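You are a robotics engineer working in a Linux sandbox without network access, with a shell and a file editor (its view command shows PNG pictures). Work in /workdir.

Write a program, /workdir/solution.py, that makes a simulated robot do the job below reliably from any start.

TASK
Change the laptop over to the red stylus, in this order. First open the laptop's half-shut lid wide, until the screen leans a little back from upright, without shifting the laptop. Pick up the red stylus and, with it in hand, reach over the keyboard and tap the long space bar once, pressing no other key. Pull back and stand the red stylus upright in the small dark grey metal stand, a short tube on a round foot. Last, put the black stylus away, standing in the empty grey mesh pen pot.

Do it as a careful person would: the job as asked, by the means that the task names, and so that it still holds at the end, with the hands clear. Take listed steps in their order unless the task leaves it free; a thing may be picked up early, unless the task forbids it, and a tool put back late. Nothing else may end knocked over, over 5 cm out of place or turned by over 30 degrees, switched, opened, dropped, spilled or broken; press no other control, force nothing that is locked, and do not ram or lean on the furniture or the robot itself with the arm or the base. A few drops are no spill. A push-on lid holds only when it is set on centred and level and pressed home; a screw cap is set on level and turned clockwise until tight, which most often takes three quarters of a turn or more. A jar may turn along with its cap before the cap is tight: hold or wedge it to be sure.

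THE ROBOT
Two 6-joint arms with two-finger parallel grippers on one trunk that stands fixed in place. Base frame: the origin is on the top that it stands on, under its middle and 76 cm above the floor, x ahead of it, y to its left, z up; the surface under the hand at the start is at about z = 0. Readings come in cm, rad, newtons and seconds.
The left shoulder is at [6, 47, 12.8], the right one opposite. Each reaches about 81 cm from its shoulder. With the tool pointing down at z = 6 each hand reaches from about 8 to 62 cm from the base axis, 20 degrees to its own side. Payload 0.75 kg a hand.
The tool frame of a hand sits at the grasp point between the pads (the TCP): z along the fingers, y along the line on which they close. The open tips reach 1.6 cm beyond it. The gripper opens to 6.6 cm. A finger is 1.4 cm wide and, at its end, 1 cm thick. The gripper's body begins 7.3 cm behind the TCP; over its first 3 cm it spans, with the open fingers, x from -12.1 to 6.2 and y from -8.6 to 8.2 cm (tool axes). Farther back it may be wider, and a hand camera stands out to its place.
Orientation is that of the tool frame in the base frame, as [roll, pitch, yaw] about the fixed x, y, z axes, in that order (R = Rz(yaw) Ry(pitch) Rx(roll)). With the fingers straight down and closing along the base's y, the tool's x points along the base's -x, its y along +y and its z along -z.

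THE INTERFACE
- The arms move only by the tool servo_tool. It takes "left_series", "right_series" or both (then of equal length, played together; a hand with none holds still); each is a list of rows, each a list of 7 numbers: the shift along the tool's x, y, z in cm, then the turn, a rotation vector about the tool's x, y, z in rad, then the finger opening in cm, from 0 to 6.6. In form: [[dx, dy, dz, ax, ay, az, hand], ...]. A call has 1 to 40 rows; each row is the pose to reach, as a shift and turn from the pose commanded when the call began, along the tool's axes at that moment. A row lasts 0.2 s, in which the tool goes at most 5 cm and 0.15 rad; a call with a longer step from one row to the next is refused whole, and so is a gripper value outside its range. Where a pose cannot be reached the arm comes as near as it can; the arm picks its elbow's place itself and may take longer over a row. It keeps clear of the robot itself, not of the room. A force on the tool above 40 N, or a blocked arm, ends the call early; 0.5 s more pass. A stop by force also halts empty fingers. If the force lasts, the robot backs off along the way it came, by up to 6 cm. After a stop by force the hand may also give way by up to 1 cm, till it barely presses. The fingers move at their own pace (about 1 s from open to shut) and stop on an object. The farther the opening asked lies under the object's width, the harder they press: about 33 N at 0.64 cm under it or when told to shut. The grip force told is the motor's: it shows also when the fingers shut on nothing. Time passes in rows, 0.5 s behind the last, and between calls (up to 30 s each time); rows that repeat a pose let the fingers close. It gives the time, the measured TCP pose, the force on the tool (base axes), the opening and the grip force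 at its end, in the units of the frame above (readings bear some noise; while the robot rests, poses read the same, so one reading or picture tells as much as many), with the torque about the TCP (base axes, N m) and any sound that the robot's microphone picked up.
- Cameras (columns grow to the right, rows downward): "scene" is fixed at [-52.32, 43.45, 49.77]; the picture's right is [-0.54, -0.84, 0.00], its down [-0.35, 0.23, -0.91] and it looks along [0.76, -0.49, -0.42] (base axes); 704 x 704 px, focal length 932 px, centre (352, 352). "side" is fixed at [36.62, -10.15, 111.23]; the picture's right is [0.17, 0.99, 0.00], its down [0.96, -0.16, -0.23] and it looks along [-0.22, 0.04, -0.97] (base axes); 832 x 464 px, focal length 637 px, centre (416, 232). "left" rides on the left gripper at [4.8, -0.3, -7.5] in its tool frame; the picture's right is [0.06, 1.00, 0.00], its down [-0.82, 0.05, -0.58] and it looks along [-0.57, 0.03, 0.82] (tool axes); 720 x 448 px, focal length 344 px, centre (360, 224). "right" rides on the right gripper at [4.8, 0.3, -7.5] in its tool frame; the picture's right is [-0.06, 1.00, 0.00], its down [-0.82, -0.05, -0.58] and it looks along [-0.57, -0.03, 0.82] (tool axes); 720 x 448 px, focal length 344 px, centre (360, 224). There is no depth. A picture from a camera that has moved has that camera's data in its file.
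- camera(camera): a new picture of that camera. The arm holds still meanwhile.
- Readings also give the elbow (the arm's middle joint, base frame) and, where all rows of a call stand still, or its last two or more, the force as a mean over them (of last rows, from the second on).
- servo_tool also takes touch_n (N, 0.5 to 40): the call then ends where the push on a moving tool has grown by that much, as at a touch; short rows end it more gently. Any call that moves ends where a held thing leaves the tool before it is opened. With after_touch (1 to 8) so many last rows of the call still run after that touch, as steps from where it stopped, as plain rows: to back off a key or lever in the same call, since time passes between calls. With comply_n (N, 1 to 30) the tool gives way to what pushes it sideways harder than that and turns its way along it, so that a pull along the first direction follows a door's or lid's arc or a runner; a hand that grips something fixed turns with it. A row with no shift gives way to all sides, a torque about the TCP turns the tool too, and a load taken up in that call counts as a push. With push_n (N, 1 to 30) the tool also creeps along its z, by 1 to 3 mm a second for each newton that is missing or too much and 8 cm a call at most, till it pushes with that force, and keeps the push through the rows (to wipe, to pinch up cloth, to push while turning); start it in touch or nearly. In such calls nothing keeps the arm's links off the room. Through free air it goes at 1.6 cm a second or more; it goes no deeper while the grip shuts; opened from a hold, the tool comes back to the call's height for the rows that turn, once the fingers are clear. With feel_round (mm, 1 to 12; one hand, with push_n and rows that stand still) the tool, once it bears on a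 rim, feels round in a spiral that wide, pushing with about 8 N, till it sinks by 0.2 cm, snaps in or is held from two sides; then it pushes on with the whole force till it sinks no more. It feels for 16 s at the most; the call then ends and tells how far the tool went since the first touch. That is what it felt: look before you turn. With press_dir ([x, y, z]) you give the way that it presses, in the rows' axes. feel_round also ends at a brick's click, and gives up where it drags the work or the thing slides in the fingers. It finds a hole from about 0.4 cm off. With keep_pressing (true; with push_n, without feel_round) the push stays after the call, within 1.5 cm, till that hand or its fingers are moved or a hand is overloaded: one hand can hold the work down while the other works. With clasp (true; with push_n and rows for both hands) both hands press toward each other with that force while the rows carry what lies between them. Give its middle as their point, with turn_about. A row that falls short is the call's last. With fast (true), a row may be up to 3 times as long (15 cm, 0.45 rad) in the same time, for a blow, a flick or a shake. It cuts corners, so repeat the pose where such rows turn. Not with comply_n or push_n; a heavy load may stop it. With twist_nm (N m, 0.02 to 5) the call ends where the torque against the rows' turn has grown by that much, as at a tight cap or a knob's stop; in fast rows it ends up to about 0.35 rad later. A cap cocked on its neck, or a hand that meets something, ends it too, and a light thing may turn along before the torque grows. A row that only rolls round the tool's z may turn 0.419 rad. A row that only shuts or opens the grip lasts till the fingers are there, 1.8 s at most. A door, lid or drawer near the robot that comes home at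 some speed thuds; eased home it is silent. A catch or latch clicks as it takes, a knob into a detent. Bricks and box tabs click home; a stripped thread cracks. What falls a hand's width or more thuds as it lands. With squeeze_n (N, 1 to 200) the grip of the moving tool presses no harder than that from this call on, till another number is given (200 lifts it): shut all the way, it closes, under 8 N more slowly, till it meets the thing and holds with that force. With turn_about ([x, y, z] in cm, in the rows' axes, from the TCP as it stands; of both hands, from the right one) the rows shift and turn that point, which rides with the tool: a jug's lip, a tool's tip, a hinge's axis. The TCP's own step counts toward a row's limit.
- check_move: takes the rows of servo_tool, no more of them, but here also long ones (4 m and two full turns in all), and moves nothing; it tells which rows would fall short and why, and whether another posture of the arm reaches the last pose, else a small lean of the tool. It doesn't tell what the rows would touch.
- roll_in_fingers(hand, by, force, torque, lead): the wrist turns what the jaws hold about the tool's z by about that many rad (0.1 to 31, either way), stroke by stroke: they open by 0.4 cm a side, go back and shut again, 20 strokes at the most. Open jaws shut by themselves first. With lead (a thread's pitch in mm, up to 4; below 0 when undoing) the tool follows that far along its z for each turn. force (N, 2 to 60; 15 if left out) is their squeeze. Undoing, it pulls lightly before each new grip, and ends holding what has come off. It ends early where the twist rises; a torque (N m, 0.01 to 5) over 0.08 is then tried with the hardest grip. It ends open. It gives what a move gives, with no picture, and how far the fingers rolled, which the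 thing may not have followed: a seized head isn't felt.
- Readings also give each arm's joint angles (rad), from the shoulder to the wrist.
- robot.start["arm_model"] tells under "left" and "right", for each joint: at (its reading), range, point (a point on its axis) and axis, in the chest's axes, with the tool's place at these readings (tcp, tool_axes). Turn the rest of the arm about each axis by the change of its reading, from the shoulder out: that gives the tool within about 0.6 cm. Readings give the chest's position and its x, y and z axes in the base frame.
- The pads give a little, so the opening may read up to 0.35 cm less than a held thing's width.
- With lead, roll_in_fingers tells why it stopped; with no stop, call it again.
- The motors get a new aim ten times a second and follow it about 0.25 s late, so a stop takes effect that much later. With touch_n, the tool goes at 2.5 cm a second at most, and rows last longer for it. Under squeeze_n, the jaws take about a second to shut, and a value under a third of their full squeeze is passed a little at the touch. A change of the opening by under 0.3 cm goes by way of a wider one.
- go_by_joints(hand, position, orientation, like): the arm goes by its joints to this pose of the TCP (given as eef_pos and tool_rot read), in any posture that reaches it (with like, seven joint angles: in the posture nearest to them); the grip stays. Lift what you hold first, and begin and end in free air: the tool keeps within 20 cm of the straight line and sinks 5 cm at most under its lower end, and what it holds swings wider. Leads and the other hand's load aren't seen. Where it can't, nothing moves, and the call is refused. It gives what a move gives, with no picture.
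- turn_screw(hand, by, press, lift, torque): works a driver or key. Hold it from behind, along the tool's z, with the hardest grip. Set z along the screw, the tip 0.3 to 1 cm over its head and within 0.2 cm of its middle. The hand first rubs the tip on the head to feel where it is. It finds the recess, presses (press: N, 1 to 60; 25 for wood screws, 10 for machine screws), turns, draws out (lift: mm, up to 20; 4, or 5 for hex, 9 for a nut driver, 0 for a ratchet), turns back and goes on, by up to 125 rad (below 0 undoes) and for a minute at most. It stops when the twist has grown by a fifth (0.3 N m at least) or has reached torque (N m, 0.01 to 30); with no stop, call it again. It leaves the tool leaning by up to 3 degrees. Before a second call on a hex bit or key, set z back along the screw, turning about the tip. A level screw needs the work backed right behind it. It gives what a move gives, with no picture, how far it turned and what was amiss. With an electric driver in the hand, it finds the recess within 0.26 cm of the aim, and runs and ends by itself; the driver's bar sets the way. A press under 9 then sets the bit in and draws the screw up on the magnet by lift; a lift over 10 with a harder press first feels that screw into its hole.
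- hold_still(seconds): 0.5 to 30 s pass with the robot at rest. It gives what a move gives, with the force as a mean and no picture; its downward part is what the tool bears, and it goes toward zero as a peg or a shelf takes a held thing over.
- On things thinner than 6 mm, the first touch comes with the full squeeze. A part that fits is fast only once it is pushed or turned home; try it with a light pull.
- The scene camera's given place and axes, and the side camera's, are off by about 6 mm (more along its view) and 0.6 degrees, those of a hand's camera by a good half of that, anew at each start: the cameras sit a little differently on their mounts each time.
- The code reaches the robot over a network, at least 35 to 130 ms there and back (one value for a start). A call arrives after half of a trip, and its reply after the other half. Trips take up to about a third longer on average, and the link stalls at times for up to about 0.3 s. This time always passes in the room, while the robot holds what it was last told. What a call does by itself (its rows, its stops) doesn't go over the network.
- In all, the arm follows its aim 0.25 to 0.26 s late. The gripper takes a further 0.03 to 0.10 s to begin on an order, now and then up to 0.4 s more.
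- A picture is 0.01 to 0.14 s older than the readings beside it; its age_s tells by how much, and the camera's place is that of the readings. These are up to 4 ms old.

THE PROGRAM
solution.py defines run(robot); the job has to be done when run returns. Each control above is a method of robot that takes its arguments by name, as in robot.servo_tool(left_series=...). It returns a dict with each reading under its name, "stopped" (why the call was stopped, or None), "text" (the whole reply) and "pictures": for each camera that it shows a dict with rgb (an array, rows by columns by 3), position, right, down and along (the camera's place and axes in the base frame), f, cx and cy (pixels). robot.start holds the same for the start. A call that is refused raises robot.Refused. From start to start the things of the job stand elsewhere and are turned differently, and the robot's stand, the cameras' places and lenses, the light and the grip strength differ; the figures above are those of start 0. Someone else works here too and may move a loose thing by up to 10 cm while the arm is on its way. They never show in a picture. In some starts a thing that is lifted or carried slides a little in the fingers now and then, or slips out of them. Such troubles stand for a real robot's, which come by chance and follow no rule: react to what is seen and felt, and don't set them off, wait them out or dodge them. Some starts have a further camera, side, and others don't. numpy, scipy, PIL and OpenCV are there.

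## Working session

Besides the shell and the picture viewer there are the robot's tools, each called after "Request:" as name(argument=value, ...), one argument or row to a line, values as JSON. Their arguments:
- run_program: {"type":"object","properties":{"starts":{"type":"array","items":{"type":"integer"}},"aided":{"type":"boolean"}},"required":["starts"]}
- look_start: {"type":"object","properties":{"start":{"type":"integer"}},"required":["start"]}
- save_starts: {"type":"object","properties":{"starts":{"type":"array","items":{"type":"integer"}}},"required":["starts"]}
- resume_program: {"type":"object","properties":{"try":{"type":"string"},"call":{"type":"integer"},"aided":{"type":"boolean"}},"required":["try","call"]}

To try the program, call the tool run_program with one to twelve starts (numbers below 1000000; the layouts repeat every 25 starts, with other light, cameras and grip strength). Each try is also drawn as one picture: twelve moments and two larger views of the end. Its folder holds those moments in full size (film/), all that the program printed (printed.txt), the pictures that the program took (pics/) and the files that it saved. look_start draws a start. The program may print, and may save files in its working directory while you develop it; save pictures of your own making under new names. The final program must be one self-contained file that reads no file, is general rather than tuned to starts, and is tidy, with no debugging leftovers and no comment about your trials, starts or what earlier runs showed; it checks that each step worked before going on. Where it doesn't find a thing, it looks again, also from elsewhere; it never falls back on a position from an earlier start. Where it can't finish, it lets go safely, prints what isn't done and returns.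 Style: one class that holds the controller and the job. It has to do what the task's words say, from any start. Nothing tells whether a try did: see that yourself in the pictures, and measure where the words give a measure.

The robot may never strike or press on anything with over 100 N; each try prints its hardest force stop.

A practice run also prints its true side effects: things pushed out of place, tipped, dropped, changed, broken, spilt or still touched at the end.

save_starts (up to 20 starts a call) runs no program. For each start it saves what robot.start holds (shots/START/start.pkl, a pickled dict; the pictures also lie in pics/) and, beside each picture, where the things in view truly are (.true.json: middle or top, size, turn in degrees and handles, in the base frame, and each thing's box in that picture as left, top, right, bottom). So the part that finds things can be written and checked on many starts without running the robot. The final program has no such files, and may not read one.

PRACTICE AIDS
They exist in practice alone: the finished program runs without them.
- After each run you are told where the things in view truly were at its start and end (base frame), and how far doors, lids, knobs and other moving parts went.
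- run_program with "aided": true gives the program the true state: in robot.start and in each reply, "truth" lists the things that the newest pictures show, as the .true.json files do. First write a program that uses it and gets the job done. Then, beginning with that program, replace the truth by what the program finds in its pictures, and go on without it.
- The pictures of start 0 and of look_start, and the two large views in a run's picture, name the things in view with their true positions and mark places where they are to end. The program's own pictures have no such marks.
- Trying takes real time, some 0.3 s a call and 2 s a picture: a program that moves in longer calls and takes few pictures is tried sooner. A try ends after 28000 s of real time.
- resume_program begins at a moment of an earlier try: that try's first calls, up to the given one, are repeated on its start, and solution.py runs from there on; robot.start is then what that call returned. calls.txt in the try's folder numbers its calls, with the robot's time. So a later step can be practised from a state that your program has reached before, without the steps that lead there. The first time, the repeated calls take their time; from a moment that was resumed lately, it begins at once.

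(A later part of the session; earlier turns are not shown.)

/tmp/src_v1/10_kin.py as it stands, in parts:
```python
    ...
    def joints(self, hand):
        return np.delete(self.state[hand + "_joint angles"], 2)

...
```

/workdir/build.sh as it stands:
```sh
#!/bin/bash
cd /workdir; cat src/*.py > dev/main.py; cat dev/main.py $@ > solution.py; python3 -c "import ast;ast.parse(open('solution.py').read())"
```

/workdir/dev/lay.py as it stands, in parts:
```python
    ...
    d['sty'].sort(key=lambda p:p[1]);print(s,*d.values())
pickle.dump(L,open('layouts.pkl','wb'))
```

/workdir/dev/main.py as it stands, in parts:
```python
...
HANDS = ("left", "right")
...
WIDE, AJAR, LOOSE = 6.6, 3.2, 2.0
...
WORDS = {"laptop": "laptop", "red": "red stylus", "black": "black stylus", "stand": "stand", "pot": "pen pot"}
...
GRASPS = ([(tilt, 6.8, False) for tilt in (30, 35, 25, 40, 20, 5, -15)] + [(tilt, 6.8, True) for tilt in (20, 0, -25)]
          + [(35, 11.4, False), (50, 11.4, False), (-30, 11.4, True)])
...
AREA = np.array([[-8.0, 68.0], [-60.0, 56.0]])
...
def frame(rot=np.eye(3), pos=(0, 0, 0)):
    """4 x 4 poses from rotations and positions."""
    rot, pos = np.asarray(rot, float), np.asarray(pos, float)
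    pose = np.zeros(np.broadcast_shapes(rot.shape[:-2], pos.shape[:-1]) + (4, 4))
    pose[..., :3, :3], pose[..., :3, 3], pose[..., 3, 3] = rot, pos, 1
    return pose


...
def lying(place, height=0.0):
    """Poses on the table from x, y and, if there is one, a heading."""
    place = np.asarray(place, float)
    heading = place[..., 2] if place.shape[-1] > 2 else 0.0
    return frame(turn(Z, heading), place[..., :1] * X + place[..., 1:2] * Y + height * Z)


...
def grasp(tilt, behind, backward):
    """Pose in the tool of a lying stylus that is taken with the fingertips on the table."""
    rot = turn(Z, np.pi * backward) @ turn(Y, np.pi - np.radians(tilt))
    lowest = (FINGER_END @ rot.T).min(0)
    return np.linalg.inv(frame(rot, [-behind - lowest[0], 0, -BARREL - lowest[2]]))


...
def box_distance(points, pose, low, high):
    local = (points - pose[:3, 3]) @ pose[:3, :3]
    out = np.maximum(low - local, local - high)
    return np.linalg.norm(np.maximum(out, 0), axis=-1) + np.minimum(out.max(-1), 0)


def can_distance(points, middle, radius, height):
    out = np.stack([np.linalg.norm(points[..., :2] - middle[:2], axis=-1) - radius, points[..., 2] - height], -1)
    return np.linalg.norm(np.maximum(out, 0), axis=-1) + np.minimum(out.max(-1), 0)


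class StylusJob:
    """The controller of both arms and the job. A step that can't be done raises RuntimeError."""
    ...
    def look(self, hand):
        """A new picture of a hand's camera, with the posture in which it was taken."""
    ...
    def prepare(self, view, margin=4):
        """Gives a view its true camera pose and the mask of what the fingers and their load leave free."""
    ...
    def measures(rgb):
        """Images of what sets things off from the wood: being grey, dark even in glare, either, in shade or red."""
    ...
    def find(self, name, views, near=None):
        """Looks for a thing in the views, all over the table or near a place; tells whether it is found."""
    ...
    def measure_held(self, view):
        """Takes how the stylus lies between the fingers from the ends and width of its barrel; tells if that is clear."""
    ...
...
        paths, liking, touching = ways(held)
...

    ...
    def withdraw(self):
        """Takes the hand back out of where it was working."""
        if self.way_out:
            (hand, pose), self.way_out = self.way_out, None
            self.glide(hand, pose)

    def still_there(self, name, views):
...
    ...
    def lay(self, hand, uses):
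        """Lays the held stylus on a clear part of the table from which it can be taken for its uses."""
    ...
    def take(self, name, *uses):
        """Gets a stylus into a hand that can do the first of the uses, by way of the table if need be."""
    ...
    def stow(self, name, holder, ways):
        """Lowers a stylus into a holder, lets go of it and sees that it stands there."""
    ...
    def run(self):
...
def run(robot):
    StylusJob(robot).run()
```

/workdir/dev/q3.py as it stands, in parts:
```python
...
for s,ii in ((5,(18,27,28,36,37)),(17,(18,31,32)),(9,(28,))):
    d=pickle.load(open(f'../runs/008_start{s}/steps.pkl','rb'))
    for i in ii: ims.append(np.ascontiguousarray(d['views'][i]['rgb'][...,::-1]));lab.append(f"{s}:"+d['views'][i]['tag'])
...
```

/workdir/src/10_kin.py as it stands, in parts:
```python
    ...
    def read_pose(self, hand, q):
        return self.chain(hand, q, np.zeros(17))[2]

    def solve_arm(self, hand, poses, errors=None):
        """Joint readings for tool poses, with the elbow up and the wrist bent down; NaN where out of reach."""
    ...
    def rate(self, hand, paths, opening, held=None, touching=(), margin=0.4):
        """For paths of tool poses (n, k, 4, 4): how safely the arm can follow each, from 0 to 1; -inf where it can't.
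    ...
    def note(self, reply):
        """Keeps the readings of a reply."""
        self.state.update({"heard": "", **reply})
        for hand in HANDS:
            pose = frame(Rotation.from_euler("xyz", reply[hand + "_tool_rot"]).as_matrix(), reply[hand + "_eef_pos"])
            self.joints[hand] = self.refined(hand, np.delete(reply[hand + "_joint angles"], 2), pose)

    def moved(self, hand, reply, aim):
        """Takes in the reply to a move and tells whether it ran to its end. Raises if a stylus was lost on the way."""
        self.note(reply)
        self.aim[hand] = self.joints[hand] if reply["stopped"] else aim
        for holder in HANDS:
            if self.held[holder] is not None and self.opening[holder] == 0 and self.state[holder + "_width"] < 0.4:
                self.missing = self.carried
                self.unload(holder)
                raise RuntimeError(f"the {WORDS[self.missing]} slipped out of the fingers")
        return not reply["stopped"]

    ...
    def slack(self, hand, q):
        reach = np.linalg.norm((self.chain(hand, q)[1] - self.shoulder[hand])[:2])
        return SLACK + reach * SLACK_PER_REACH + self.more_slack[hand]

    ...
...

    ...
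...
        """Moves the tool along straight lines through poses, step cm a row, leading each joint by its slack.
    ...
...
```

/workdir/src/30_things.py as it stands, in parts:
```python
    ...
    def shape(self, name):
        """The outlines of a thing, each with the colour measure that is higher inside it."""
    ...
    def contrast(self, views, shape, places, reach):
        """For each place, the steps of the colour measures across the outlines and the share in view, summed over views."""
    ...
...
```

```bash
                needed = np.minimum(needed, gap - 0.3 + 3 * np.maximum(abs(q - end).max(-1) - 0.1, 0))
            return (self.clearance(hand, q, opening, held) > needed).all()

        def raised(q):
            lifted = [self.solve_arm(hand, shifted(self.chain(hand, q)[2], up * Z)) for up in (7, 14)]
            return [q] + [p for p in lifted if self.joint_room(hand, p) > 0.03 and abs(p - q).max() < 1]

        direct = [[start, a, b, goal] for a in raised(start) for b in raised(goal)]
        ways = list(direct)
        for spread in np.linspace(0.15, 0.8, 200):
            _, a, b, _ = direct[self.random.integers(len(direct))]
            via = a + self.random.uniform(0.2, 0.8) * (b - a) + self.random.normal(0, spread, 6) * [0.7, 0.7, 0.7, 1, 1, 1]
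            via[1] -= spread / 2
            if self.joint_room(hand, via) > 0.05:
                ways.append([start, a, via, b, goal])
        for way in ways:
            legs = [(a, b) for a, b in zip(way, way[1:]) if a is not b]
            if all(clear(a, b) for a, b in legs):
                yield [q for a, b in legs for q in np.linspace(a, b, int(abs(b - a).max() / 1.3) + 2)[1:]]

    def travel(self, hand, goal):
        """Goes through free air to a posture; tells whether there was a way."""
        for refusals in range(4):
            route = next(itertools.islice(self.routes(hand, goal), refusals, None), None)
            if route is None:
                break
            try:
                for q in route:
                    change = q - self.joints[hand]
                    aim = q - np.where(change > 0, *self.slack(hand, q))
                    pose = self.read_pose(hand, aim)
                    reply = self.robot.go_by_joints(
                        hand=hand, position=pose[:3, 3].tolist(), like=np.insert(aim, 2, 0).tolist(),
                        orientation=Rotation.from_matrix(pose[:3, :3]).as_euler("xyz").tolist())
                    if not self.moved(hand, reply, aim):
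                        raise RuntimeError(f"the {hand} arm was stopped on its way")
                    self.learn_slack(hand, change * (abs(change) > 0.03))
                return True
            except self.robot.Refused:
                continue
        return False

    def park(self, hand):
        if abs(self.joints[hand] - PARKED).max() > 0.1 and not self.travel(hand, PARKED):
            raise RuntimeError(f"the {hand} arm found no way to make room")

    def rows(self, hand, aims):
        """Joint aims as the argument of servo_tool or check_move."""
        steps = np.linalg.inv(self.read_pose(hand, self.aim[hand])) @ self.read_pose(hand, aims)
        turns = Rotation.from_matrix(steps[:, :3, :3]).as_rotvec()
        return {hand + "_series": np.c_[steps[:, :3, 3], turns, np.full(len(aims), self.opening[hand])].tolist()}

    def approach(self, plans):
        """Of plans (worth, hand, path, ...), goes to the first pose of the best that the controller allows; gives that plan.

        After mishaps chance has a say, so that the next try differs.
        """
        worth = np.array([plan[0] for plan in plans]) + self.random.normal(0, 0.1 * self.mishaps, len(plans))
        for index in np.argsort(-worth)[:min(np.isfinite(worth).sum(), 20)]:
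            hand, path = plans[index][1:3]
            self.park(OTHER[hand])
            postures = self.solve_arm(hand, path)
            checks = (self.robot.check_move(**self.rows(hand, q[None]))["text"] for q in postures[::len(path) // 6 + 1])
            if not any("no clear posture" in text for text in checks) and self.travel(hand, postures[0]):
                return plans[index]
        return None

    def play(self, hand, aims):
        """Plays joint aims as rows of servo_tool, with more between those that lie too far apart."""
        aims = np.vstack([self.aim[hand], aims])
        poses = self.read_pose(hand, aims)
        steps = np.linalg.inv(poses[:-1]) @ poses[1:]
        sizes = np.maximum(np.linalg.norm(steps[:, :3, 3], axis=1) / 4, Rotation.from_matrix(steps[:, :3, :3]).magnitude() / 0.12)
        aims = np.vstack([np.linspace(a, b, int(size) + 2)[1:] for a, b, size in zip(aims, aims[1:], sizes)])
        return all(self.moved(hand, self.robot.servo_tool(**self.rows(hand, block)), block[-1])
                   for block in np.array_split(aims, len(aims) // 40 + 1))

    def glide(self, hand, *poses, step=1.5, free=True):
        """Moves the tool along straight lines through poses, step cm a row, leading each joint by its slack.

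        Tells whether it ran to its end. A free move meets nothing, so the slack is learnt from it.
        """
        last, between = self.tool(hand), []
        for pose, length in zip(poses, np.broadcast_to(step, len(poses))):
            swing = Rotation.from_matrix(pose[:3, :3] @ last[:3, :3].T).as_rotvec()
            shift = pose[:3, 3] - last[:3, 3]
            count = int(max(np.linalg.norm(shift) / length, np.linalg.norm(swing) / 0.08)) + 1
            shares = np.arange(1, count + 1)[:, None] / count
            between.extend(frame(Rotation.from_rotvec(shares * swing).as_matrix() @ last[:3, :3], last[:3, 3] + shares * shift))
            last = pose
        path = np.vstack([self.joints[hand], self.solve_arm(hand, np.array(between))])
        if not abs(np.diff(path, axis=0)).max() < 0.6:
            raise RuntimeError(f"the {hand} arm can't reach there")
        lag, way, mark, aims = path[0] - self.aim[hand], np.zeros(6), path[0], []
        for previous, q in zip(path, path[1:]):
            before, moving = way, abs(q - mark) > 0.0015
            way, mark = np.where(moving, np.sign(q - mark), way), np.where(moving, q, mark)
            rising, falling = self.slack(hand, q)
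            new = np.where(way > 0, rising, np.where(way < 0, falling, lag))
            if (abs(new - lag) * (way != before)).max() > 0.01:
                aims.append(previous - new)
            lag = new
            aims.append(q - lag)
        done = self.play(hand, np.array(aims))
        if free and done:
            self.learn_slack(hand, way)
        return done

    def miss(self, hand, pose, point=(0, 0, 0)):
        """From where a point of the tool is to where it would be with the tool at pose."""
        return (pose - self.tool(hand))[:3] @ np.r_[point, 1]

    def settle(self, hand, pose, point, within):
        """Brings the tool to a pose until a point of it is that near to its place (x, y, z); tells if it nearly is."""
        for _ in range(5):
            if not self.glide(hand, pose, step=1.0):
                return False
            if (abs(self.miss(hand, pose, point)) < within).all():
                break
        return (abs(self.miss(hand, pose, point)) < np.add(within, 0.2)).all()

    def grip(self, hand, opening):
        if opening != self.opening[hand]:
            self.opening[hand] = opening
            self.play(hand, np.tile(self.aim[hand], (3, 1)))
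E
python3 - <<'E'
p='/workdir/src/00_head.py';s=open(p).read()
s=s.replace('''HANDS = ("left", "right")\n''','''HANDS = ("left", "right")\nOTHER = {"left": "right", "right": "left"}\n''')
open(p,'w').write(s)
p='/workdir/src/10_kin.py';s=open(p).read()
s=s.replace('''Keeps the readings of a reply, and sees to it that what is held is still there.''','Keeps the readings of a reply.')
open(p,'w').write(s)
p='/workdir/src/20_cal.py';s=open(p).read()
s=s.replace('''self.note(self.robot.hold_still(seconds=0.5))''','''self.moved(hand, self.robot.hold_still(seconds=0.5), self.aim[hand])''')
s=s.replace('self.joints(hand)','self.joints[hand]')
a=s.index('        q = self.nearest_posture(');b=s.index('        view["tool"] =')
s=s[:a]+'''        view["q"] = self.refined(hand, view["q"], view["read"] @ np.linalg.inv(self.mount[hand]))\n'''+s[b:]
s=s.replace('''        for view in self.views:
            self.prepare(view)
        return np.median(size)''','''        return np.median(size)''')
a=s.index('    def sweep(')
s=s[:a]+'''    def sweep(self, hand):
        """Pictures of the table from the survey poses of one hand, which are varied after mishaps."""
        self.park(OTHER[hand])
        if self.held[hand] is None:
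            self.grip(hand, WIDE)
        views, mirror = [], np.sign(self.shoulder[hand][1])
        for pos, heading, tilt in SURVEY:
            pos = np.array(pos) * [1, mirror, 1] + self.random.uniform(-4, 4, 3) * [1, 1, 0] * (self.mishaps > 0)
            q = self.solve_arm(hand, tool_pose(pos, np.radians(heading) * mirror, np.radians(tilt)))
            if self.joint_room(hand, q) > 0.02 and self.clearance(hand, q, WIDE, self.held[hand]) > 2 and self.travel(hand, q):
                views.append(self.look(hand))
        return views

    def survey(self):
        """Looks over the table with both hands and calibrates them; gives the new views."""
        fresh = []
        for hand in HANDS:
            views = self.sweep(hand)
            if len(views) < 4:
                raise RuntimeError(f"the {hand} arm can't look over the table")
            if hand not in self.mount:
                mounts = np.array([np.linalg.inv(self.read_pose(hand, view["q"])) @ view["read"] for view in views])
                self.mount[hand] = frame(Rotation.from_matrix(mounts[:, :3, :3]).mean().as_matrix(), mounts[:, :3, 3].mean(0))
            for view in views:
                self.prepare(view, margin=25)
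                self.add_grain(view)
            fresh += views
        if len(self.matches) < 25 or self.calibrate() > 0.003:
            raise RuntimeError("the arms could not be calibrated on the table")
        for view in fresh:
            self.prepare(view)
        return fresh
'''
open(p,'w').write(s)

p='/workdir/src/30_things.py';s=open(p).read()
a=s.index('    @staticmethod\n    def stylus_outline');b=s.index('    @staticmethod\n    def can_outline')
s=s[:a]+'''    @staticmethod
    def barrel_outline(poses, start=CONE):
        """The outline of a stylus's barrel from start on, in the frames poses(places): points and outward normals."""
        def outline(places, camera):
            pose = poses(places)[:, None]
            tip, axis = pose[..., :3, 3], pose[..., :3, 0]
            side = unit(np.cross(axis, tip - camera))
            spine = tip - np.linspace(start + 0.2, CLIP - 0.2, 8)[:, None] * axis
            angles = np.linspace(-0.8, 0.8, 4)[:, None]
            arc = tip + BARREL * (np.cos(angles) * np.cross(axis, side) + np.sin(angles) * side)
            parts = [(spine + BARREL * side, side), (spine - BARREL * side, -side),
                     (arc - start * axis, axis), (arc - CAP * axis, -axis)]
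            return (np.concatenate([points for points, _ in parts], 1),
                    np.concatenate([normal + 0 * points for points, normal in parts], 1))
        return outline

'''+s[b:]
s=s.replace('''        return [(self.stylus_outline, "dark"), (self.stylus_outline, "grey")]''','''        return [(self.barrel_outline(lying_stylus), measure) for measure in ("dark", "grey")]''')
s=s.replace('''        self.peaks=[best[p] for p in peaks]\n''','')
s=s.replace('''        pivot = carry(np.linalg.inv(view["held"]), PAD[None])[0, 0] * X

        def slid(changes):
            along, across, pitch, yaw = changes.T
            rot = turn(Y, pitch) @ turn(Z, yaw)
            return view["held"] @ frame(rot, pivot + np.outer(across, Z) + (along - pivot[0])[:, None] * rot[..., 0])
''','''        if view["held"][0, 0] > 0:
            return False
        pivot = carry(np.linalg.inv(view["held"]), PAD[None])[0, 0] * X

        def slid(changes):
            along, _, _, pitch, yaw = changes.T
            rot = turn(Y, pitch) @ turn(Z, yaw)
            return view["held"] @ frame(rot, pivot + changes[:, :3] * [0, 1, 1] + (along - pivot[0])[:, None] * rot[..., 0])
''')
s=s.replace('[4, 0.5, 0.8, 0.1]','[4, 0.3, 0.5, 0.8, 0.1]')
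s=s.replace('choices(np.arange(-3, 3, 0.1), [0], np','choices(np.arange(-3, 3, 0.1), [0], [0], np')
s=s.replace('[0.08, 0.08, 0.02, 0.01]','[0.08, 0.04, 0.08, 0.02, 0.01]')
s=s.replace('''    def fixed_distance(''','''    def stands_in(self, name, holder, views):
        """Tells whether the views show a stylus standing in its holder."""
        if holder == "stand":
            floor, start, offsets, dips = STAND_FLOOR, STAND_HEIGHT - STAND_FLOOR + 0.3, [-0.2, 0.2], [83, 86, 89]
        else:
            floor, start, offsets, dips = POT_FLOOR, CONE, np.arange(-3, 3.1), np.arange(52, 89, 3)
        x, y, heading, dip = choices(offsets, offsets, HEADINGS, np.radians(dips))
        poses = stylus_pose(np.r_[self.place[holder], floor] + np.outer(x, X) + np.outer(y, Y), heading, dip)
        inside = np.linalg.norm(carry(poses, np.outer([0, -9], X))[..., :2] - self.place[holder], axis=-1).max(1) < POT_RADIUS
        shape = [(self.barrel_outline(lambda chosen: chosen, start), "red" if name == "red" else "shade")]
        total, count = self.contrast(views, shape, poses[inside], 0.25)
        self.found = (total / np.maximum(count, 0.5)).max()
        return (total / np.maximum(count, 0.5)).max() > CLEAR_ENOUGH["stowed"]

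    def fixed_distance(''')
s=s.replace('''        if not self.place:
            return {"unknown"''','''        if self.lid is None:
            return {"unknown"''')
a=s.index('    def look_at(')
s=s[:a]+'''    def look_at(self, target, distance, liking, hands=HANDS):
        """A list with a view of a point from that far, if one can be had; liking rates directions of sight."""
        plans = []
        for hand in hands:
            loaded = self.held[hand] is not None
            sight = unit(np.array([-0.2, 0.4, 1] if loaded else [-0.4, 0, 1]))
            tools = tool_pose(np.zeros(3), *choices(HEADINGS[::2], np.radians([-60, -40, -20, 0, 20])))
            tools = shifted(tools, target - carry(tools, (self.mount[hand][:3, 3] + distance * sight)[None])[:, 0])
            rating = self.rate(hand, np.stack([tools, tools], 1), WIDE, self.held[hand], margin=2.5)
            effort = np.nan_to_num(abs(self.solve_arm(hand, tools) - self.joints[hand]).max(-1)) + 2 * loaded
            worth = liking(tools[:, :3, :3] @ sight) + 0.3 * rating - 0.1 * effort
            plans += zip(worth, itertools.repeat(hand), tools[:, None])
        plan = self.approach(plans)
        if plan is None:
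            return []
        if self.held[plan[1]] is None:
            self.grip(plan[1], WIDE)
        return [self.look(plan[1])]

    def look_anew(self, target, distance, views):
        """Like look_at, from well above and from a side that the views haven't seen."""
        def liking(sights):
            return -2 * sights[:, 2] - 3 * np.max([sights @ unit(target - view["pose"][:3, 3]) for view in views] or [0], 0)
        return self.look_at(target, distance, liking)

    def search(self, name):
        """Finds a thing that isn't where it was: from several sides of that place, then all over the table."""
        near, views, self.missing = self.place[name], [], name
        for distance in (32, 36, 42):
            views += self.look_anew(np.r_[near[:2], 0], distance + 8 * (name == "laptop"), views)
            if len(views) > 1 and self.find(name, views, near):
                break
        else:
            views += self.sweep("left") + self.sweep("right")
            if not self.find(name, views):
                raise RuntimeError(f"the {WORDS[name]} can't be found")
        self.missing = None
        self.map_clutter(self.views + views)
'''
open(p,'w').write(s)
E
cat > src/40_job.py <<'E'

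    # ------------------------------------------------------------------ ways to do each step

    def lid_paths(self, first, last, heading, pitch, side):
        """Shut fingers go under the lid's top edge, push it along its arc from one angle to another and draw back."""
        laptop = self.place["laptop"]
        rot = tool_pose(np.zeros(3), laptop[2] + heading, np.pi / 2 - pitch)[..., :3, :3]
        poses = []
        for angle in np.r_[first - 0.09, np.linspace(first - 0.03, last, 13)]:
            lid = lid_pose(laptop, angle)
            lead = (FINGER_END @ np.swapaxes(rot, -1, -2) @ lid[:3, 2]).max(-1) - rot @ FINGER_END.mean(0) @ lid[:3, 2]
            spot = carry(lid, (LID - 2.2) * X + np.outer(side, Y) + np.outer(LID_FACE - lead, Z))
            poses.append(frame(rot, spot - rot @ FINGER_END.mean(0)))
        back = -rot[..., 2]
        return np.stack([shifted(poses[0], 6 * back)] + poses + [shifted(poses[-1], 6 * back)], 1)

    @staticmethod
    def table_paths(places, held):
        """From where the hand's camera shows a place, down to where the held stylus lies there, and up again."""
        tool = lying_stylus(places) @ np.linalg.inv(held)
        tool = shifted(tool, np.maximum(-carry(tool, FINGER_END)[..., 2].min(-1), 0)[..., None] * Z)
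        eye = shifted(tool, 8 * Z - 13.5 * tool[..., :3, 2] * [1, 1, 0])
        return np.stack([eye, shifted(tool, 3 * Z), tool, shifted(tool, 7 * Z)], -3)

    @staticmethod
    def upright_paths(tip, over, heading, dip, side, held):
        """From where the hand's camera shows the goal beside the stylus, to a height over it, down and back out."""
        tool = stylus_pose(tip, heading, dip) @ np.linalg.inv(held)
        above = shifted(tool, (over - tip[..., 2:]) * Z)
        eye = shifted(above, (turn(Z, heading) @ (12 * X + 6 * side[:, None] * Y)[..., None])[..., 0] + 3 * Z)
        return np.stack([eye, shifted(above, 2 * Z), above, tool, shifted(tool, -7 * tool[..., :3, 2])], -3)

    def tap_ways(self, held):
        """Paths for a held stylus, how each is liked, and what stylus and fingers may touch; the two below likewise."""
        heading, dip = choices(HEADINGS, np.radians([90, 80, 70]))
        bar = carry(lying(self.place["laptop"]), SPACE_BAR[None])
        paths = self.upright_paths(bar, bar[0, 2] + 1.5, heading, dip, 0 * dip, held)
        return paths, -0.8 * abs(dip - np.radians(80)), ("laptop", "table")

    def stand_ways(self, held):
        heading, side, depth = choices(HEADINGS, [-1, 1], [1.2, 2.0, 2.8])
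        tip = np.r_[self.place["stand"], 0] + np.outer(depth, Z)
        paths = self.upright_paths(tip, STAND_HEIGHT + 1, heading, np.full_like(depth, np.pi / 2), side, held)
        return paths, -0.15 * depth, ("stand", "table")

    def pot_ways(self, held):
        heading, dip, ahead, depth = choices(HEADINGS[::2], np.radians([80, 70, 60]), [-1, 0, 1], [0.9, 1.7, 2.6, 3.6])
        tip = np.r_[self.place["pot"], 0] + (turn(Z, heading) @ X) * ahead[:, None] + np.outer(depth, Z)
        return self.upright_paths(tip, POT_HEIGHT + 1.5, heading, dip, 1 + 0 * dip, held), -0.3 * depth, ("table",)

    def way_worth(self, hand, ways, held, margin=0.4):
        """The worth of each of the ways to use a held stylus; none serves if its tip points away from the camera's view."""
        paths, liking, touching = ways(held)
        return liking + (self.rate(hand, paths, LOOSE, held, touching, margin) if held[0, 0] < 0 else -np.inf)

    def grasp_worth(self, name, places, uses):
        """For each hand and grasp: its worth at each place of a stylus, higher for each use that it serves in turn."""
        for hand, (tilt, behind, backward) in itertools.product(HANDS, GRASPS):
            held = grasp(tilt, behind, backward)
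            worth = self.rate(hand, self.table_paths(places, held), AJAR, None, ("table", name))
            worth -= 0.01 * abs(tilt - 30) + 0.2 * backward + 8 * (behind > CLIP)
            for ways in uses if np.isfinite(worth).any() else ():
                best = self.way_worth(hand, ways, held, margin=0.6).max()
                if best == -np.inf:
                    break
                worth += 3 + best
            yield worth, hand, held

    # ------------------------------------------------------------------ handling a stylus

    def withdraw(self):
        """Takes the hand back out of where it was working."""
        if self.way_out:
            (hand, pose), self.way_out = self.way_out, None
            self.glide(hand, pose)

    def still_there(self, name, views):
        """Finds a thing anew in fresh views; if it has left its place, draws back, finds it wherever it is and says no."""
        before = self.place[name]
        found = self.find(name, views, before)
        change = (lying(self.place[name]) - lying(before))[:3]
        if found and np.linalg.norm(change[:, 3]) < 2 and abs(change[:, :3]).max() < 0.2:
            return True
        self.withdraw()
        self.search(name)
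        return False

    def pick(self, name, uses):
        """Takes up a stylus, unless it has been moved meanwhile."""
        place = self.place[name]
        plan = self.approach([(worth[0], hand, self.table_paths(place, held), held)
                              for worth, hand, held in self.grasp_worth(name, place[None], uses)])
        if plan is None:
            raise RuntimeError(f"no hand can take the {WORDS[name]}")
        _, hand, _, held = plan
        self.grip(hand, WIDE)
        if not self.still_there(name, [self.look(hand)]):
            return
        _, above, _, up = self.table_paths(self.place[name], held)
        self.way_out, self.opening[hand] = (hand, up), AJAR
        self.glide(hand, above)
        if not self.still_there(name, [self.look(hand)]):
            return
        if not self.settle(hand, self.table_paths(self.place[name], held)[2], PAD, (0.3, 0.3, 0.1)):
            raise RuntimeError(f"the fingers didn't get down to the {WORDS[name]}")
        self.grip(hand, 0)
        if not 0.5 < self.state[hand + "_width"] < 1.6:
            self.grip(hand, AJAR)
            self.missing = name
            raise RuntimeError(f"the fingers missed the {WORDS[name]}")
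        self.held[hand], self.carried = held, name
        del self.place[name]
        self.withdraw()
        self.measure_held(self.look(hand))

    def lay(self, hand, uses):
        """Lays the held stylus on a clear part of the table from which it can be taken for its uses."""
        name, held = self.carried, self.held[hand]
        places = choices(np.arange(10, 35, 4), np.arange(-32, 33, 4), HEADINGS[::3]).T
        spine = carry(lying(places, BARREL), np.outer(np.linspace(-0.5, 0.5, 5), STYLUS * X))
        room = np.min([self.fixed_distance(spine), *self.thing_distances(spine).values()], (0, 2))
        places, room = places[room > 2.5], room[room > 2.5]
        worth = self.rate(hand, self.table_paths(places, held), AJAR, held, ("table",)) + 0.1 * np.minimum(room, 7)
        places, worth = places[worth > worth.max() - 0.6], worth[worth > worth.max() - 0.6]
        if len(places):
            worth += np.max([onward for onward, _, _ in self.grasp_worth(name, places, uses)], 0)
        plan = self.approach(list(zip(worth, itertools.repeat(hand), self.table_paths(places, held), places)))
        if plan is None:
            raise RuntimeError(f"there is no place to lay the {WORDS[name]}")
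        self.measure_held(self.look(hand))
        _, above, down, up = self.table_paths(plan[3], self.held[hand])
        self.way_out = hand, up
        self.glide(hand, above)
        self.settle(hand, down, PAD, (1, 1, 0.15))
        self.grip(hand, AJAR)
        self.unload(hand)
        self.withdraw()

    def take(self, name, *uses):
        """Gets a stylus into a hand that can do the first of the uses, by way of the table if need be."""
        for _ in range(10):
            hand = next((hand for hand in HANDS if self.held[hand] is not None), None)
            if hand is None:
                self.pick(name, uses)
            elif self.carried == name and self.way_worth(hand, uses[0], self.held[hand]).max() > -np.inf:
                return hand
            else:
                self.lay(hand, uses if self.carried == name else ())
        raise RuntimeError(f"the {WORDS[name]} can't be held in a way that serves")

    def bring(self, name, goal, ways, *later):
        """Brings a stylus over its goal, looking at both on the way. Gives the hand and its last three poses."""
        for _ in range(5):
            hand = self.take(name, ways, *later)
            plan = self.approach(list(zip(self.way_worth(hand, ways, self.held[hand]), itertools.repeat(hand),
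                                          ways(self.held[hand])[0], itertools.count())))
            views = []
            for _ in range(2):
                views.append(plan and self.look(hand))
                if plan is None or not self.measure_held(views[-1]):
                    self.withdraw()
                    self.lay(hand, (ways, *later))
                    break
                if not self.still_there(goal, views[-1:]):
                    break
                if len(views) > 1:
                    self.find(goal, views, self.place[goal])
                paths, _, touching = ways(self.held[hand])
                path = paths[plan[3]]
                if self.rate(hand, path[None, 1:], LOOSE, self.held[hand], touching, margin=0.1)[0] < 0:
                    break
                if not self.way_out:
                    self.glide(hand, path[1])
                self.way_out = hand, path[1]
                within = (0.4, 0.4, 0.4) if goal == "pot" or len(views) == 1 else (0.12, 0.12, 0.3)
                if not self.settle(hand, path[2], self.held[hand][:3, 3], within):
                    break
            else:
                return hand, path[2:]
            self.withdraw()
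        raise RuntimeError(f"the {WORDS[name]} can't be brought to the {WORDS[goal]}")

    def stow(self, name, holder, ways):
        """Lowers a stylus into a holder, lets go of it and sees that it stands there."""
        hand, (above, down, out) = self.bring(name, holder, ways)
        tip = self.held[hand][:3, 3]
        for share in np.linspace(0, 1, 5)[1:]:
            pose = above + share * (down - above)
            if not self.glide(hand, pose, step=0.4, free=False) or self.miss(hand, pose, tip)[2] < -0.7:
                raise RuntimeError(f"the {WORDS[name]} didn't go into the {WORDS[holder]}")
        self.grip(hand, LOOSE if holder == "pot" else AJAR)
        self.unload(hand)
        self.stowed[name], self.way_out = holder, (hand, out)
        self.withdraw()
        self.grip(hand, WIDE)
        views = [self.look(hand)]
        for _ in range(3):
            if self.stands_in(name, holder, views[-1:]):
                return
            views += self.look_anew(np.r_[self.place[holder], 7], 24, views)
        del self.stowed[name]
        self.missing = name
        raise RuntimeError(f"the {WORDS[name]} isn't seen to stand in the {WORDS[holder]}")

    # ------------------------------------------------------------------ the steps

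    def find_things(self):
        views = self.survey()
        lacking = [WORDS[name] for name in WORDS if not self.find(name, views)]
        if lacking or not self.measure_lid(views, "|shade|"):
            raise RuntimeError("the pictures don't show the " + " and the ".join(lacking or ["lid"]))
        self.map_clutter(views)

    def push_lid(self):
        """Pushes the lid up along its arc with shut fingers."""
        first, options = self.lid, choices(np.radians([0, -15, 15, -30, 30]), np.radians([8, 2]), [0, -4, 4])
        paths, liking = self.lid_paths(first, OPEN, *options), -0.1 * abs(options[0]) - 0.005 * abs(options[2])
        self.lid = OPEN
        plans = [plan for hand in HANDS
                 for plan in zip(self.rate(hand, paths, 0, None, ("lid",)) + liking, itertools.repeat(hand), paths)]
        self.lid = first
        plan = self.approach(plans)
        if plan is None:
            raise RuntimeError("no hand can reach the lid")
        _, hand, path = plan
        self.grip(hand, 0)
        self.look(hand)
        self.settle(hand, path[0], PAD, (0.3, 0.3, 0.3))
        for part, angle in zip(np.array_split(path[1:-1], 4), np.linspace(first, OPEN, 5)[1:]):
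            self.way_out = hand, shifted(part[-1], -6 * part[-1, :3, 2])
            if not self.glide(hand, *part, step=1.0, free=False):
                self.way_out = hand, shifted(self.tool(hand), -6 * part[-1, :3, 2])
                break
            self.lid = angle
        self.withdraw()

    def open_lid(self):
        """Opens the lid, then measures its angle from the side."""
        if self.lid < OPEN_ENOUGH:
            self.push_lid()
        hand = max(HANDS, key=lambda hand: abs(self.joints[hand] - PARKED).max())
        mirror, views = np.sign(self.shoulder[hand][1]), []
        side = lying(self.place["laptop"]) @ frame(pos=(HINGE[0] + 1, 12 * mirror, 8))
        for swing in (0.3, 0.7):
            wanted = side[:3, :3] @ unit(np.array([swing, -mirror, -0.9]))
            views += self.look_at(side[:3, 3], 30, lambda sights: 5 * sights @ wanted, [hand])
        if not self.measure_lid(views, "shade") or self.lid < OPEN_ENOUGH:
            raise RuntimeError("the lid isn't seen to be wide open")

    def tap_space_bar(self):
        """One short stroke down and up; a deeper one follows only if the key wasn't heard."""
        for depth in (0.65, 0.95, 1.25):
            if self.tapped:
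                break
            hand, (above, down, _) = self.bring("red", "laptop", self.tap_ways, self.stand_ways)
            try:
                self.glide(hand, shifted(down, -depth * Z), above, step=(0.45, 2.5), free=False)
            finally:
                self.tapped = "click" in str(self.state["heard"])
            self.withdraw()
        if not self.tapped:
            raise RuntimeError("the space bar wasn't heard")

    def recover(self):
        """Gets clear after a mishap and finds again what has gone astray."""
        self.withdraw()
        if self.missing:
            self.search(self.missing)

    def let_go(self):
        """Lays down what is still held and takes both hands out of the way."""
        self.missing = None
        for hand in HANDS:
            for action in (self.withdraw, lambda: self.held[hand] is None or self.lay(hand, ()), lambda: self.park(hand)):
                try:
                    action()
                except (RuntimeError, self.robot.Refused) as trouble:
                    print(f"While clearing up: {trouble}.")

    def run(self):
        steps = {"find the things": self.find_things,
                 "open the lid": self.open_lid,
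                 "tap the space bar": self.tap_space_bar,
                 "stand the red stylus in the stand": lambda: self.stow("red", "stand", self.stand_ways),
                 "put the black stylus in the pen pot": lambda: self.stow("black", "pot", self.pot_ways)}
        while steps and self.mishaps < 7:
            words, step = next(iter(steps.items()))
            try:
                self.recover()
                step()
                del steps[words]
                self.mishaps = 0
            except (RuntimeError, self.robot.Refused) as trouble:
                print(f"Trying to {words}: {trouble}.")
                self.mishaps += 1
        self.let_go()
        print("Not done: " + "; ".join(steps) + "." if steps else "All steps are done.")


def run(robot):
    StylusJob(robot).run()
E
./build.sh; python3 -m pyflakes solution.py 2>&1 | head; grep -n "joints(hand)\|nearest_posture" solution.py
```

```text
python3.13: No module named pyflakes
```

```bash
cd /workdir && python3 - <<'E'
p='src/40_job.py';s=open(p).read()
s=s.replace('''if not self.find(name, views)]
        if lacking''','''if not self.find(name, views) and name not in self.place]
        if lacking''')
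a=s.index('    def bring(');b=s.index('    def stow(')
s=s[:a]+'''    def line_up(self, hand, goal, ways):
        """Brings the held stylus over its goal, looking at both on the way; gives the last three poses of its path.

        Gives None if the goal has been moved or the path doesn't serve any more, and False if the stylus must be taken anew.
        """
        held = self.held[hand]
        plan = self.approach(list(zip(self.way_worth(hand, ways, held), itertools.repeat(hand), ways(held)[0], itertools.count())))
        if plan is None:
            return False
        views = []
        for within in (0.4, 0.4 if goal == "pot" else 0.12):
            views.append(self.look(hand))
            if not self.measure_held(views[-1]):
                return False
            if not self.still_there(goal, views[-1:]):
                return None
            self.find(goal, views, self.place[goal])
            paths, _, touching = ways(self.held[hand])
            path = paths[plan[3]]
            if self.rate(hand, path[None, 1:], LOOSE, self.held[hand], touching, margin=0.1)[0] < 0:
                return None
            if not self.way_out:
                self.glide(hand, path[1])
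            self.way_out = hand, path[1]
            if not self.settle(hand, path[2], self.held[hand][:3, 3], (within, within, 0.3)):
                return None
        return path[2:]

    def bring(self, name, goal, ways, *later):
        """Takes a stylus and lines it up over its goal. Gives the hand and its poses: over the goal, at it, and out."""
        for _ in range(5):
            hand = self.take(name, ways, *later)
            poses = self.line_up(hand, goal, ways)
            if isinstance(poses, np.ndarray):
                return hand, poses
            self.withdraw()
            if poses is False:
                self.lay(hand, (ways, *later))
        raise RuntimeError(f"the {WORDS[name]} can't be brought to the {WORDS[goal]}")

'''+s[b:]
open(p,'w').write(s)
p='src/10_kin.py';s=open(p).read()
s=s.replace('''        self.note(reply)
        self.aim[hand] =''','''        self.note(reply)
        if reply["stopped"] and self.carried:
            self.note(self.robot.hold_still(seconds=0.5))
        self.aim[hand] =''')
open(p,'w').write(s)
E
./build.sh
cat > dev/fake.py <<'E'
import sys;sys.path.insert(0,'/workdir/dev')
from main import *
import pickle,time
np.set_printoptions(precision=2,suppress=True,linewidth=170)
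class Fake:
    class Refused(Exception): pass
    def __init__(s,start): s.start=start;s.st=dict(start,stopped=None);s.n=0;s.T={h:frame(Rotation.from_euler('xyz',start[h+'_tool_rot']).as_matrix(),start[h+'_eef_pos']) for h in HANDS}
    def set(s,h,T):
        s.T[h]=T;q=s.job.solve_arm(h,T,np.zeros(17));s.n+=1
        k=s.job.slack(h,q);q=np.clip(s.job.joints[h],q+k[0],q+k[1]);T=s.job.read_pose(h,q)
        s.st.update({h+'_joint angles':np.insert(q,2,0),h+'_eef_pos':T[:3,3],h+'_tool_rot':Rotation.from_matrix(T[:3,:3]).as_euler('xyz')})
        return dict(s.st)
    def go_by_joints(s,hand,position,orientation,like): return s.set(hand,frame(Rotation.from_euler('xyz',orientation).as_matrix(),position))
    def servo_tool(s,**k):
        (n,rows),=k.items();h=n[:-7];r=rows[-1];s.st[h+'_width']=r[6] or .82
        return dict(s.set(h,s.T[h]@frame(Rotation.from_rotvec(r[3:6]).as_matrix(),r[:3])),heard='click')
    def hold_still(s,seconds): return dict(s.st)
    def check_move(s,**k): return {'text':''}
def new(start):
    job=StylusJob(Fake(start));job.robot.job=job;return job
def load(path):
    d=pickle.load(open(path,'rb'));job=new(d['start']);job.errors=d['errors'];job.mount=d['mount']
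    for v in d['views']:
        v['rgb']=v.get('rgb',v.get('sharp'));v.update(job.measures(v['rgb']));job.prepare(v)
    job.views=d['views'];job.extra=d
    return job
E
cat > dev/dry.py <<'E'
from fake import *
L=pickle.load(open('layouts.pkl','rb'));mount=pickle.load(open('../runs/008_start5/steps.pkl','rb'))['mount']
for s in map(int,sys.argv[1:]):
    d=L[s];job=new(pickle.load(open(f'../shots/{s}/start.pkl','rb')));job.mount=mount;t=time.time();log=[]
    def ft():
        job.place={n:np.r_[p[:2],np.radians(p[2]+180)] for n,p in zip(('red','black'),d['sty'])}
        job.place.update(stand=np.array(d['stand']),pot=np.array(d['pot']),laptop=np.r_[d['laptop'],np.radians(5)]);job.lid=np.radians(35)
        g=np.stack(np.mgrid[:76,:116,:28],-1)+np.r_[AREA[:,0],0]+.25;l=np.array(d['laptop'])
        job.clutter=np.minimum(can_distance(g,l+[-7,-57],6,10.5),box_distance(g,lying(np.r_[l+[-27.5,-36],0]),-np.array([6,3.5,4]),np.array([6,3.5,4])))
    job.find_things=ft;job.look=lambda h:{};job.measure_held=job.measure_lid=job.find=job.stands_in=lambda *a:True
    ap=job.approach
    def approach(plans):
        r=ap(plans);who=sys._getframe(1).f_code.co_name
        if r is None: log.append(who+':NONE')
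        elif who=='pick':
            g=[k for k in GRASPS if np.allclose(grasp(*k),r[3])][0];log.append(f'pick {r[1][0]}{g[0]}{"c"*(g[1]>8)}{"B"*g[2]}')
        elif who=='lay': log.append(f'lay{r[3][:2].astype(int)}')
        elif who=='line_up':
            tip=(r[2][3]@job.held[r[1]])[2,3];log.append(f'{r[0]:.1f}z{tip:.1f}')
        elif who=='push_lid': log.append(f'lid {r[1][0]}{r[0]:.1f}')
        return r
    job.approach=approach
    import io,contextlib
    b=io.StringIO()
    with contextlib.redirect_stdout(b): job.run()
    print(s,*log,'|',b.getvalue().replace('All steps are done.','').strip()[:300],'%.0fs'%(time.time()-t),flush=True)
E
cd dev; (python3 dry.py $(seq 0 12) > /tmp/d1.txt 2>&1 &) ; python3 dry.py $(seq 13 24) > /tmp/d2.txt 2>&1; sleep 20; cat /tmp/d1.txt /tmp/d2.txt
```

```text
0 lid l1.0 pick r25 1.0z1.1 0.7z2.0 pick l30 lay[14 20] pick r40 -0.1z2.6 |  12s
1 lid l1.0 pick r25 1.0z1.1 0.7z2.0 pick r35 -0.2z3.6 |  6s
2 lid l1.0 pick r35 0.8z1.2 0.8z1.2 pick l20B lay[18 20] pick r40 -0.1z2.6 |  13s
3 lid l1.0 pick l30 1.0z1.2 0.8z1.2 pick l30 lay[10 12] pick r40 -0.1z2.6 |  12s
4 lid l1.0 pick l30 1.0z1.2 0.8z1.2 pick r30 -0.3z3.6 |  5s
5 lid l1.0 pick r30 1.0z1.2 0.8z1.2 pick l30 lay[18 20] pick r40 -0.1z2.6 |  11s
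6 lid l1.0 pick r30 1.0z1.2 0.8z1.2 pick l30 lay[14 20] pick r40 -0.1z2.6 |  11s
7 lid l1.0 pick r30 1.0z1.2 0.8z1.2 pick l25 lay[18 20] pick r40 -0.1z2.6 |  11s
8 lid l1.0 pick r5 lay[14  4] pick r30 1.0z1.2 0.8z1.2 pick l30 -0.3z3.6 |  8s
9 lid l1.0 pick l30 1.0z1.2 0.8z1.2 pick l35 -0.5z3.6 |  4s
10 lid l1.0 pick l30 1.0z1.2 0.8z1.2 pick l25 lay[14  8] pick r40 -0.1z2.6 |  11s
11 lid l1.0 pick l20B lay[14 24] pick l30 1.0z1.2 0.8z1.2 pick l30 lay[22 -8] pick r40 -0.1z2.6 |  15s
12 lid l1.0 pick l30 1.0z1.2 0.8z1.2 pick l5 lay[10 12] pick r40 -0.1z2.6 |  11s
13 lid l1.0 pick l25 1.0z1.1 0.7z2.0 pick l30 -0.6z3.6 |  3s
14 lid l1.0 pick l30 1.0z1.2 0.8z1.2 pick l30 lay[14 20] pick r40 -0.1z2.6 |  12s
15 lid l1.0 pick l30 1.0z1.2 0.8z1.2 pick r35 -0.2z3.6 |  5s
16 lid l1.0 pick l30 1.0z1.2 0.8z1.2 pick l30 lay[10 12] pick r40 -0.1z2.6 |  12s
17 lid l1.0 pick l30 1.0z1.2 0.8z1.2 pick l30 lay[26  8] pick r40 -0.1z2.6 |  11s
18 lid l1.0 pick r25 1.0z1.1 0.7z2.0 pick r35 -0.2z3.6 |  4s
19 lid l1.0 pick l30 1.0z1.2 0.8z1.2 pick l30 lay[14 20] pick r40 -0.1z2.6 |  12s
20 lid l1.0 pick l5 lay[30 28] pick l30 1.0z1.2 0.8z1.2 pick r40 -0.1z2.6 |  10s
21 lid l1.0 pick r30 1.0z1.2 0.8z1.2 pick l25 lay[22 16] pick r40 -0.1z2.6 |  11s
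22 lid l1.0 pick l30 1.0z1.2 0.8z1.2 pick l5 lay[14  8] pick r40 -0.1z2.6 |  12s
23 lid l1.0 pick l25 1.0z1.1 0.7z2.0 pick l30 lay[10 12] pick r40 -0.1z2.6 |  11s
24 lid l1.0 pick l30 1.0z1.2 0.8z1.2 pick l20B lay[30 16] pick r40 -0.1z2.6 |  13s
```

```bash
cd /workdir/dev && cat > r2.py <<'E'
from fake import *
for s in (0,5,9,17):
    job=load(f'../runs/008_start{s}/steps.pkl');V=job.views;job.place={}
    for n in WORDS: job.find(n,V[:18])
    P=dict(job.place);print(s,'survey',P['red'],P['black'],end=' ');job.find('red',V[:18]);print('q',np.array([x[1] for x in job.found]),end='');job.find('black',V[:18]);print(np.array([x[1] for x in job.found]))
    seen=set()
    for v in V:
        if 'pick' in v['tag'] and v['held'] is None:
            n='red' if v is [w for w in V if 'pick' in w['tag']][0] or s==0 else 'black'
            job.find(n,[v],P[n]);print('   ',v['tag'],n,job.place[n]-P[n],'%.2f'%max(x[1] for x in job.found))
    job.place=P
    for n,h in (('red','stand'),('black','pot')):
        r=[]
        for v in V[18:]:
            if job.contrast([v],job.shape(h),P[h][None],.2)[1][0]>.1:
                job.stands_in(n,h,[v]);r.append('%s:%.2f'%(v['tag'].replace(' ','')[:4],job.found))
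        print('   ',h,*r)
E
python3 r2.py
```

```text
0 survey [15.5   8.65  0.35] [10.16 26.26  0.78] q [0.63][0.54]
    21 pick red [-0.13 -0.03 -0.01] 0.76
    22 pick red [-0.15 -0.04 -0.01] 0.77
    23 pick red [-0.04  0.01 -0.01] 0.74
    stand 21pi:0.00 22pi:0.00 23pi:0.00 24pi:0.09
    pot
5 survey [15.31  6.22  1.78] [24.06 29.36  1.44] q [0.63][0.47]
    21 pick red [ 0.    0.01 -0.01] 0.77
    29 pick black [-0.02  0.07 -0.01] 0.77
    32 pick black [-14.01 -17.57   1.16] 0.74
    stand 25br:0.04 26br:0.03 27st:0.62 28lo:0.64 35br:0.76 36st:0.00 37lo:0.57
    pot 28lo:0.14 34br:0.18 35br:0.08 36st:0.63 37lo:0.55
9 survey [12.04  9.61  4.26] [16.68 38.49  3.51] q [0.61][0.59]
    21 pick red [-0.03 -0.07  0.  ] 0.76
    29 pick black [-0.16 -0.03  0.  ] 0.67
    30 pick black [-0.21 -0.1  -0.  ] 0.67
    31 pick black [-0.08 -0.05  0.  ] 0.66
    stand 21pi:0.05 25br:0.03 26br:0.14 27st:0.67 28lo:0.68
    pot
17 survey [18.56  0.9   3.73] [19.95 20.59  4.42] q [0.6][0.52]
    21 pick red [-0.04 -0.05  0.01] 0.76
    33 pick black [-0.02 -0.04  0.  ] 0.77
    36 pick black [-10.01  -8.46  -1.82] 0.74
    37 pick black [-9.86 -8.56 -1.81] 0.76
    stand 21pi:0.13 29br:0.02 30br:0.02 31st:0.70 32lo:0.69 33pi:0.25 39br:0.01
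    pot 29br:0.05 30br:0.03 31st:0.03 32lo:0.05 39br:0.22
```

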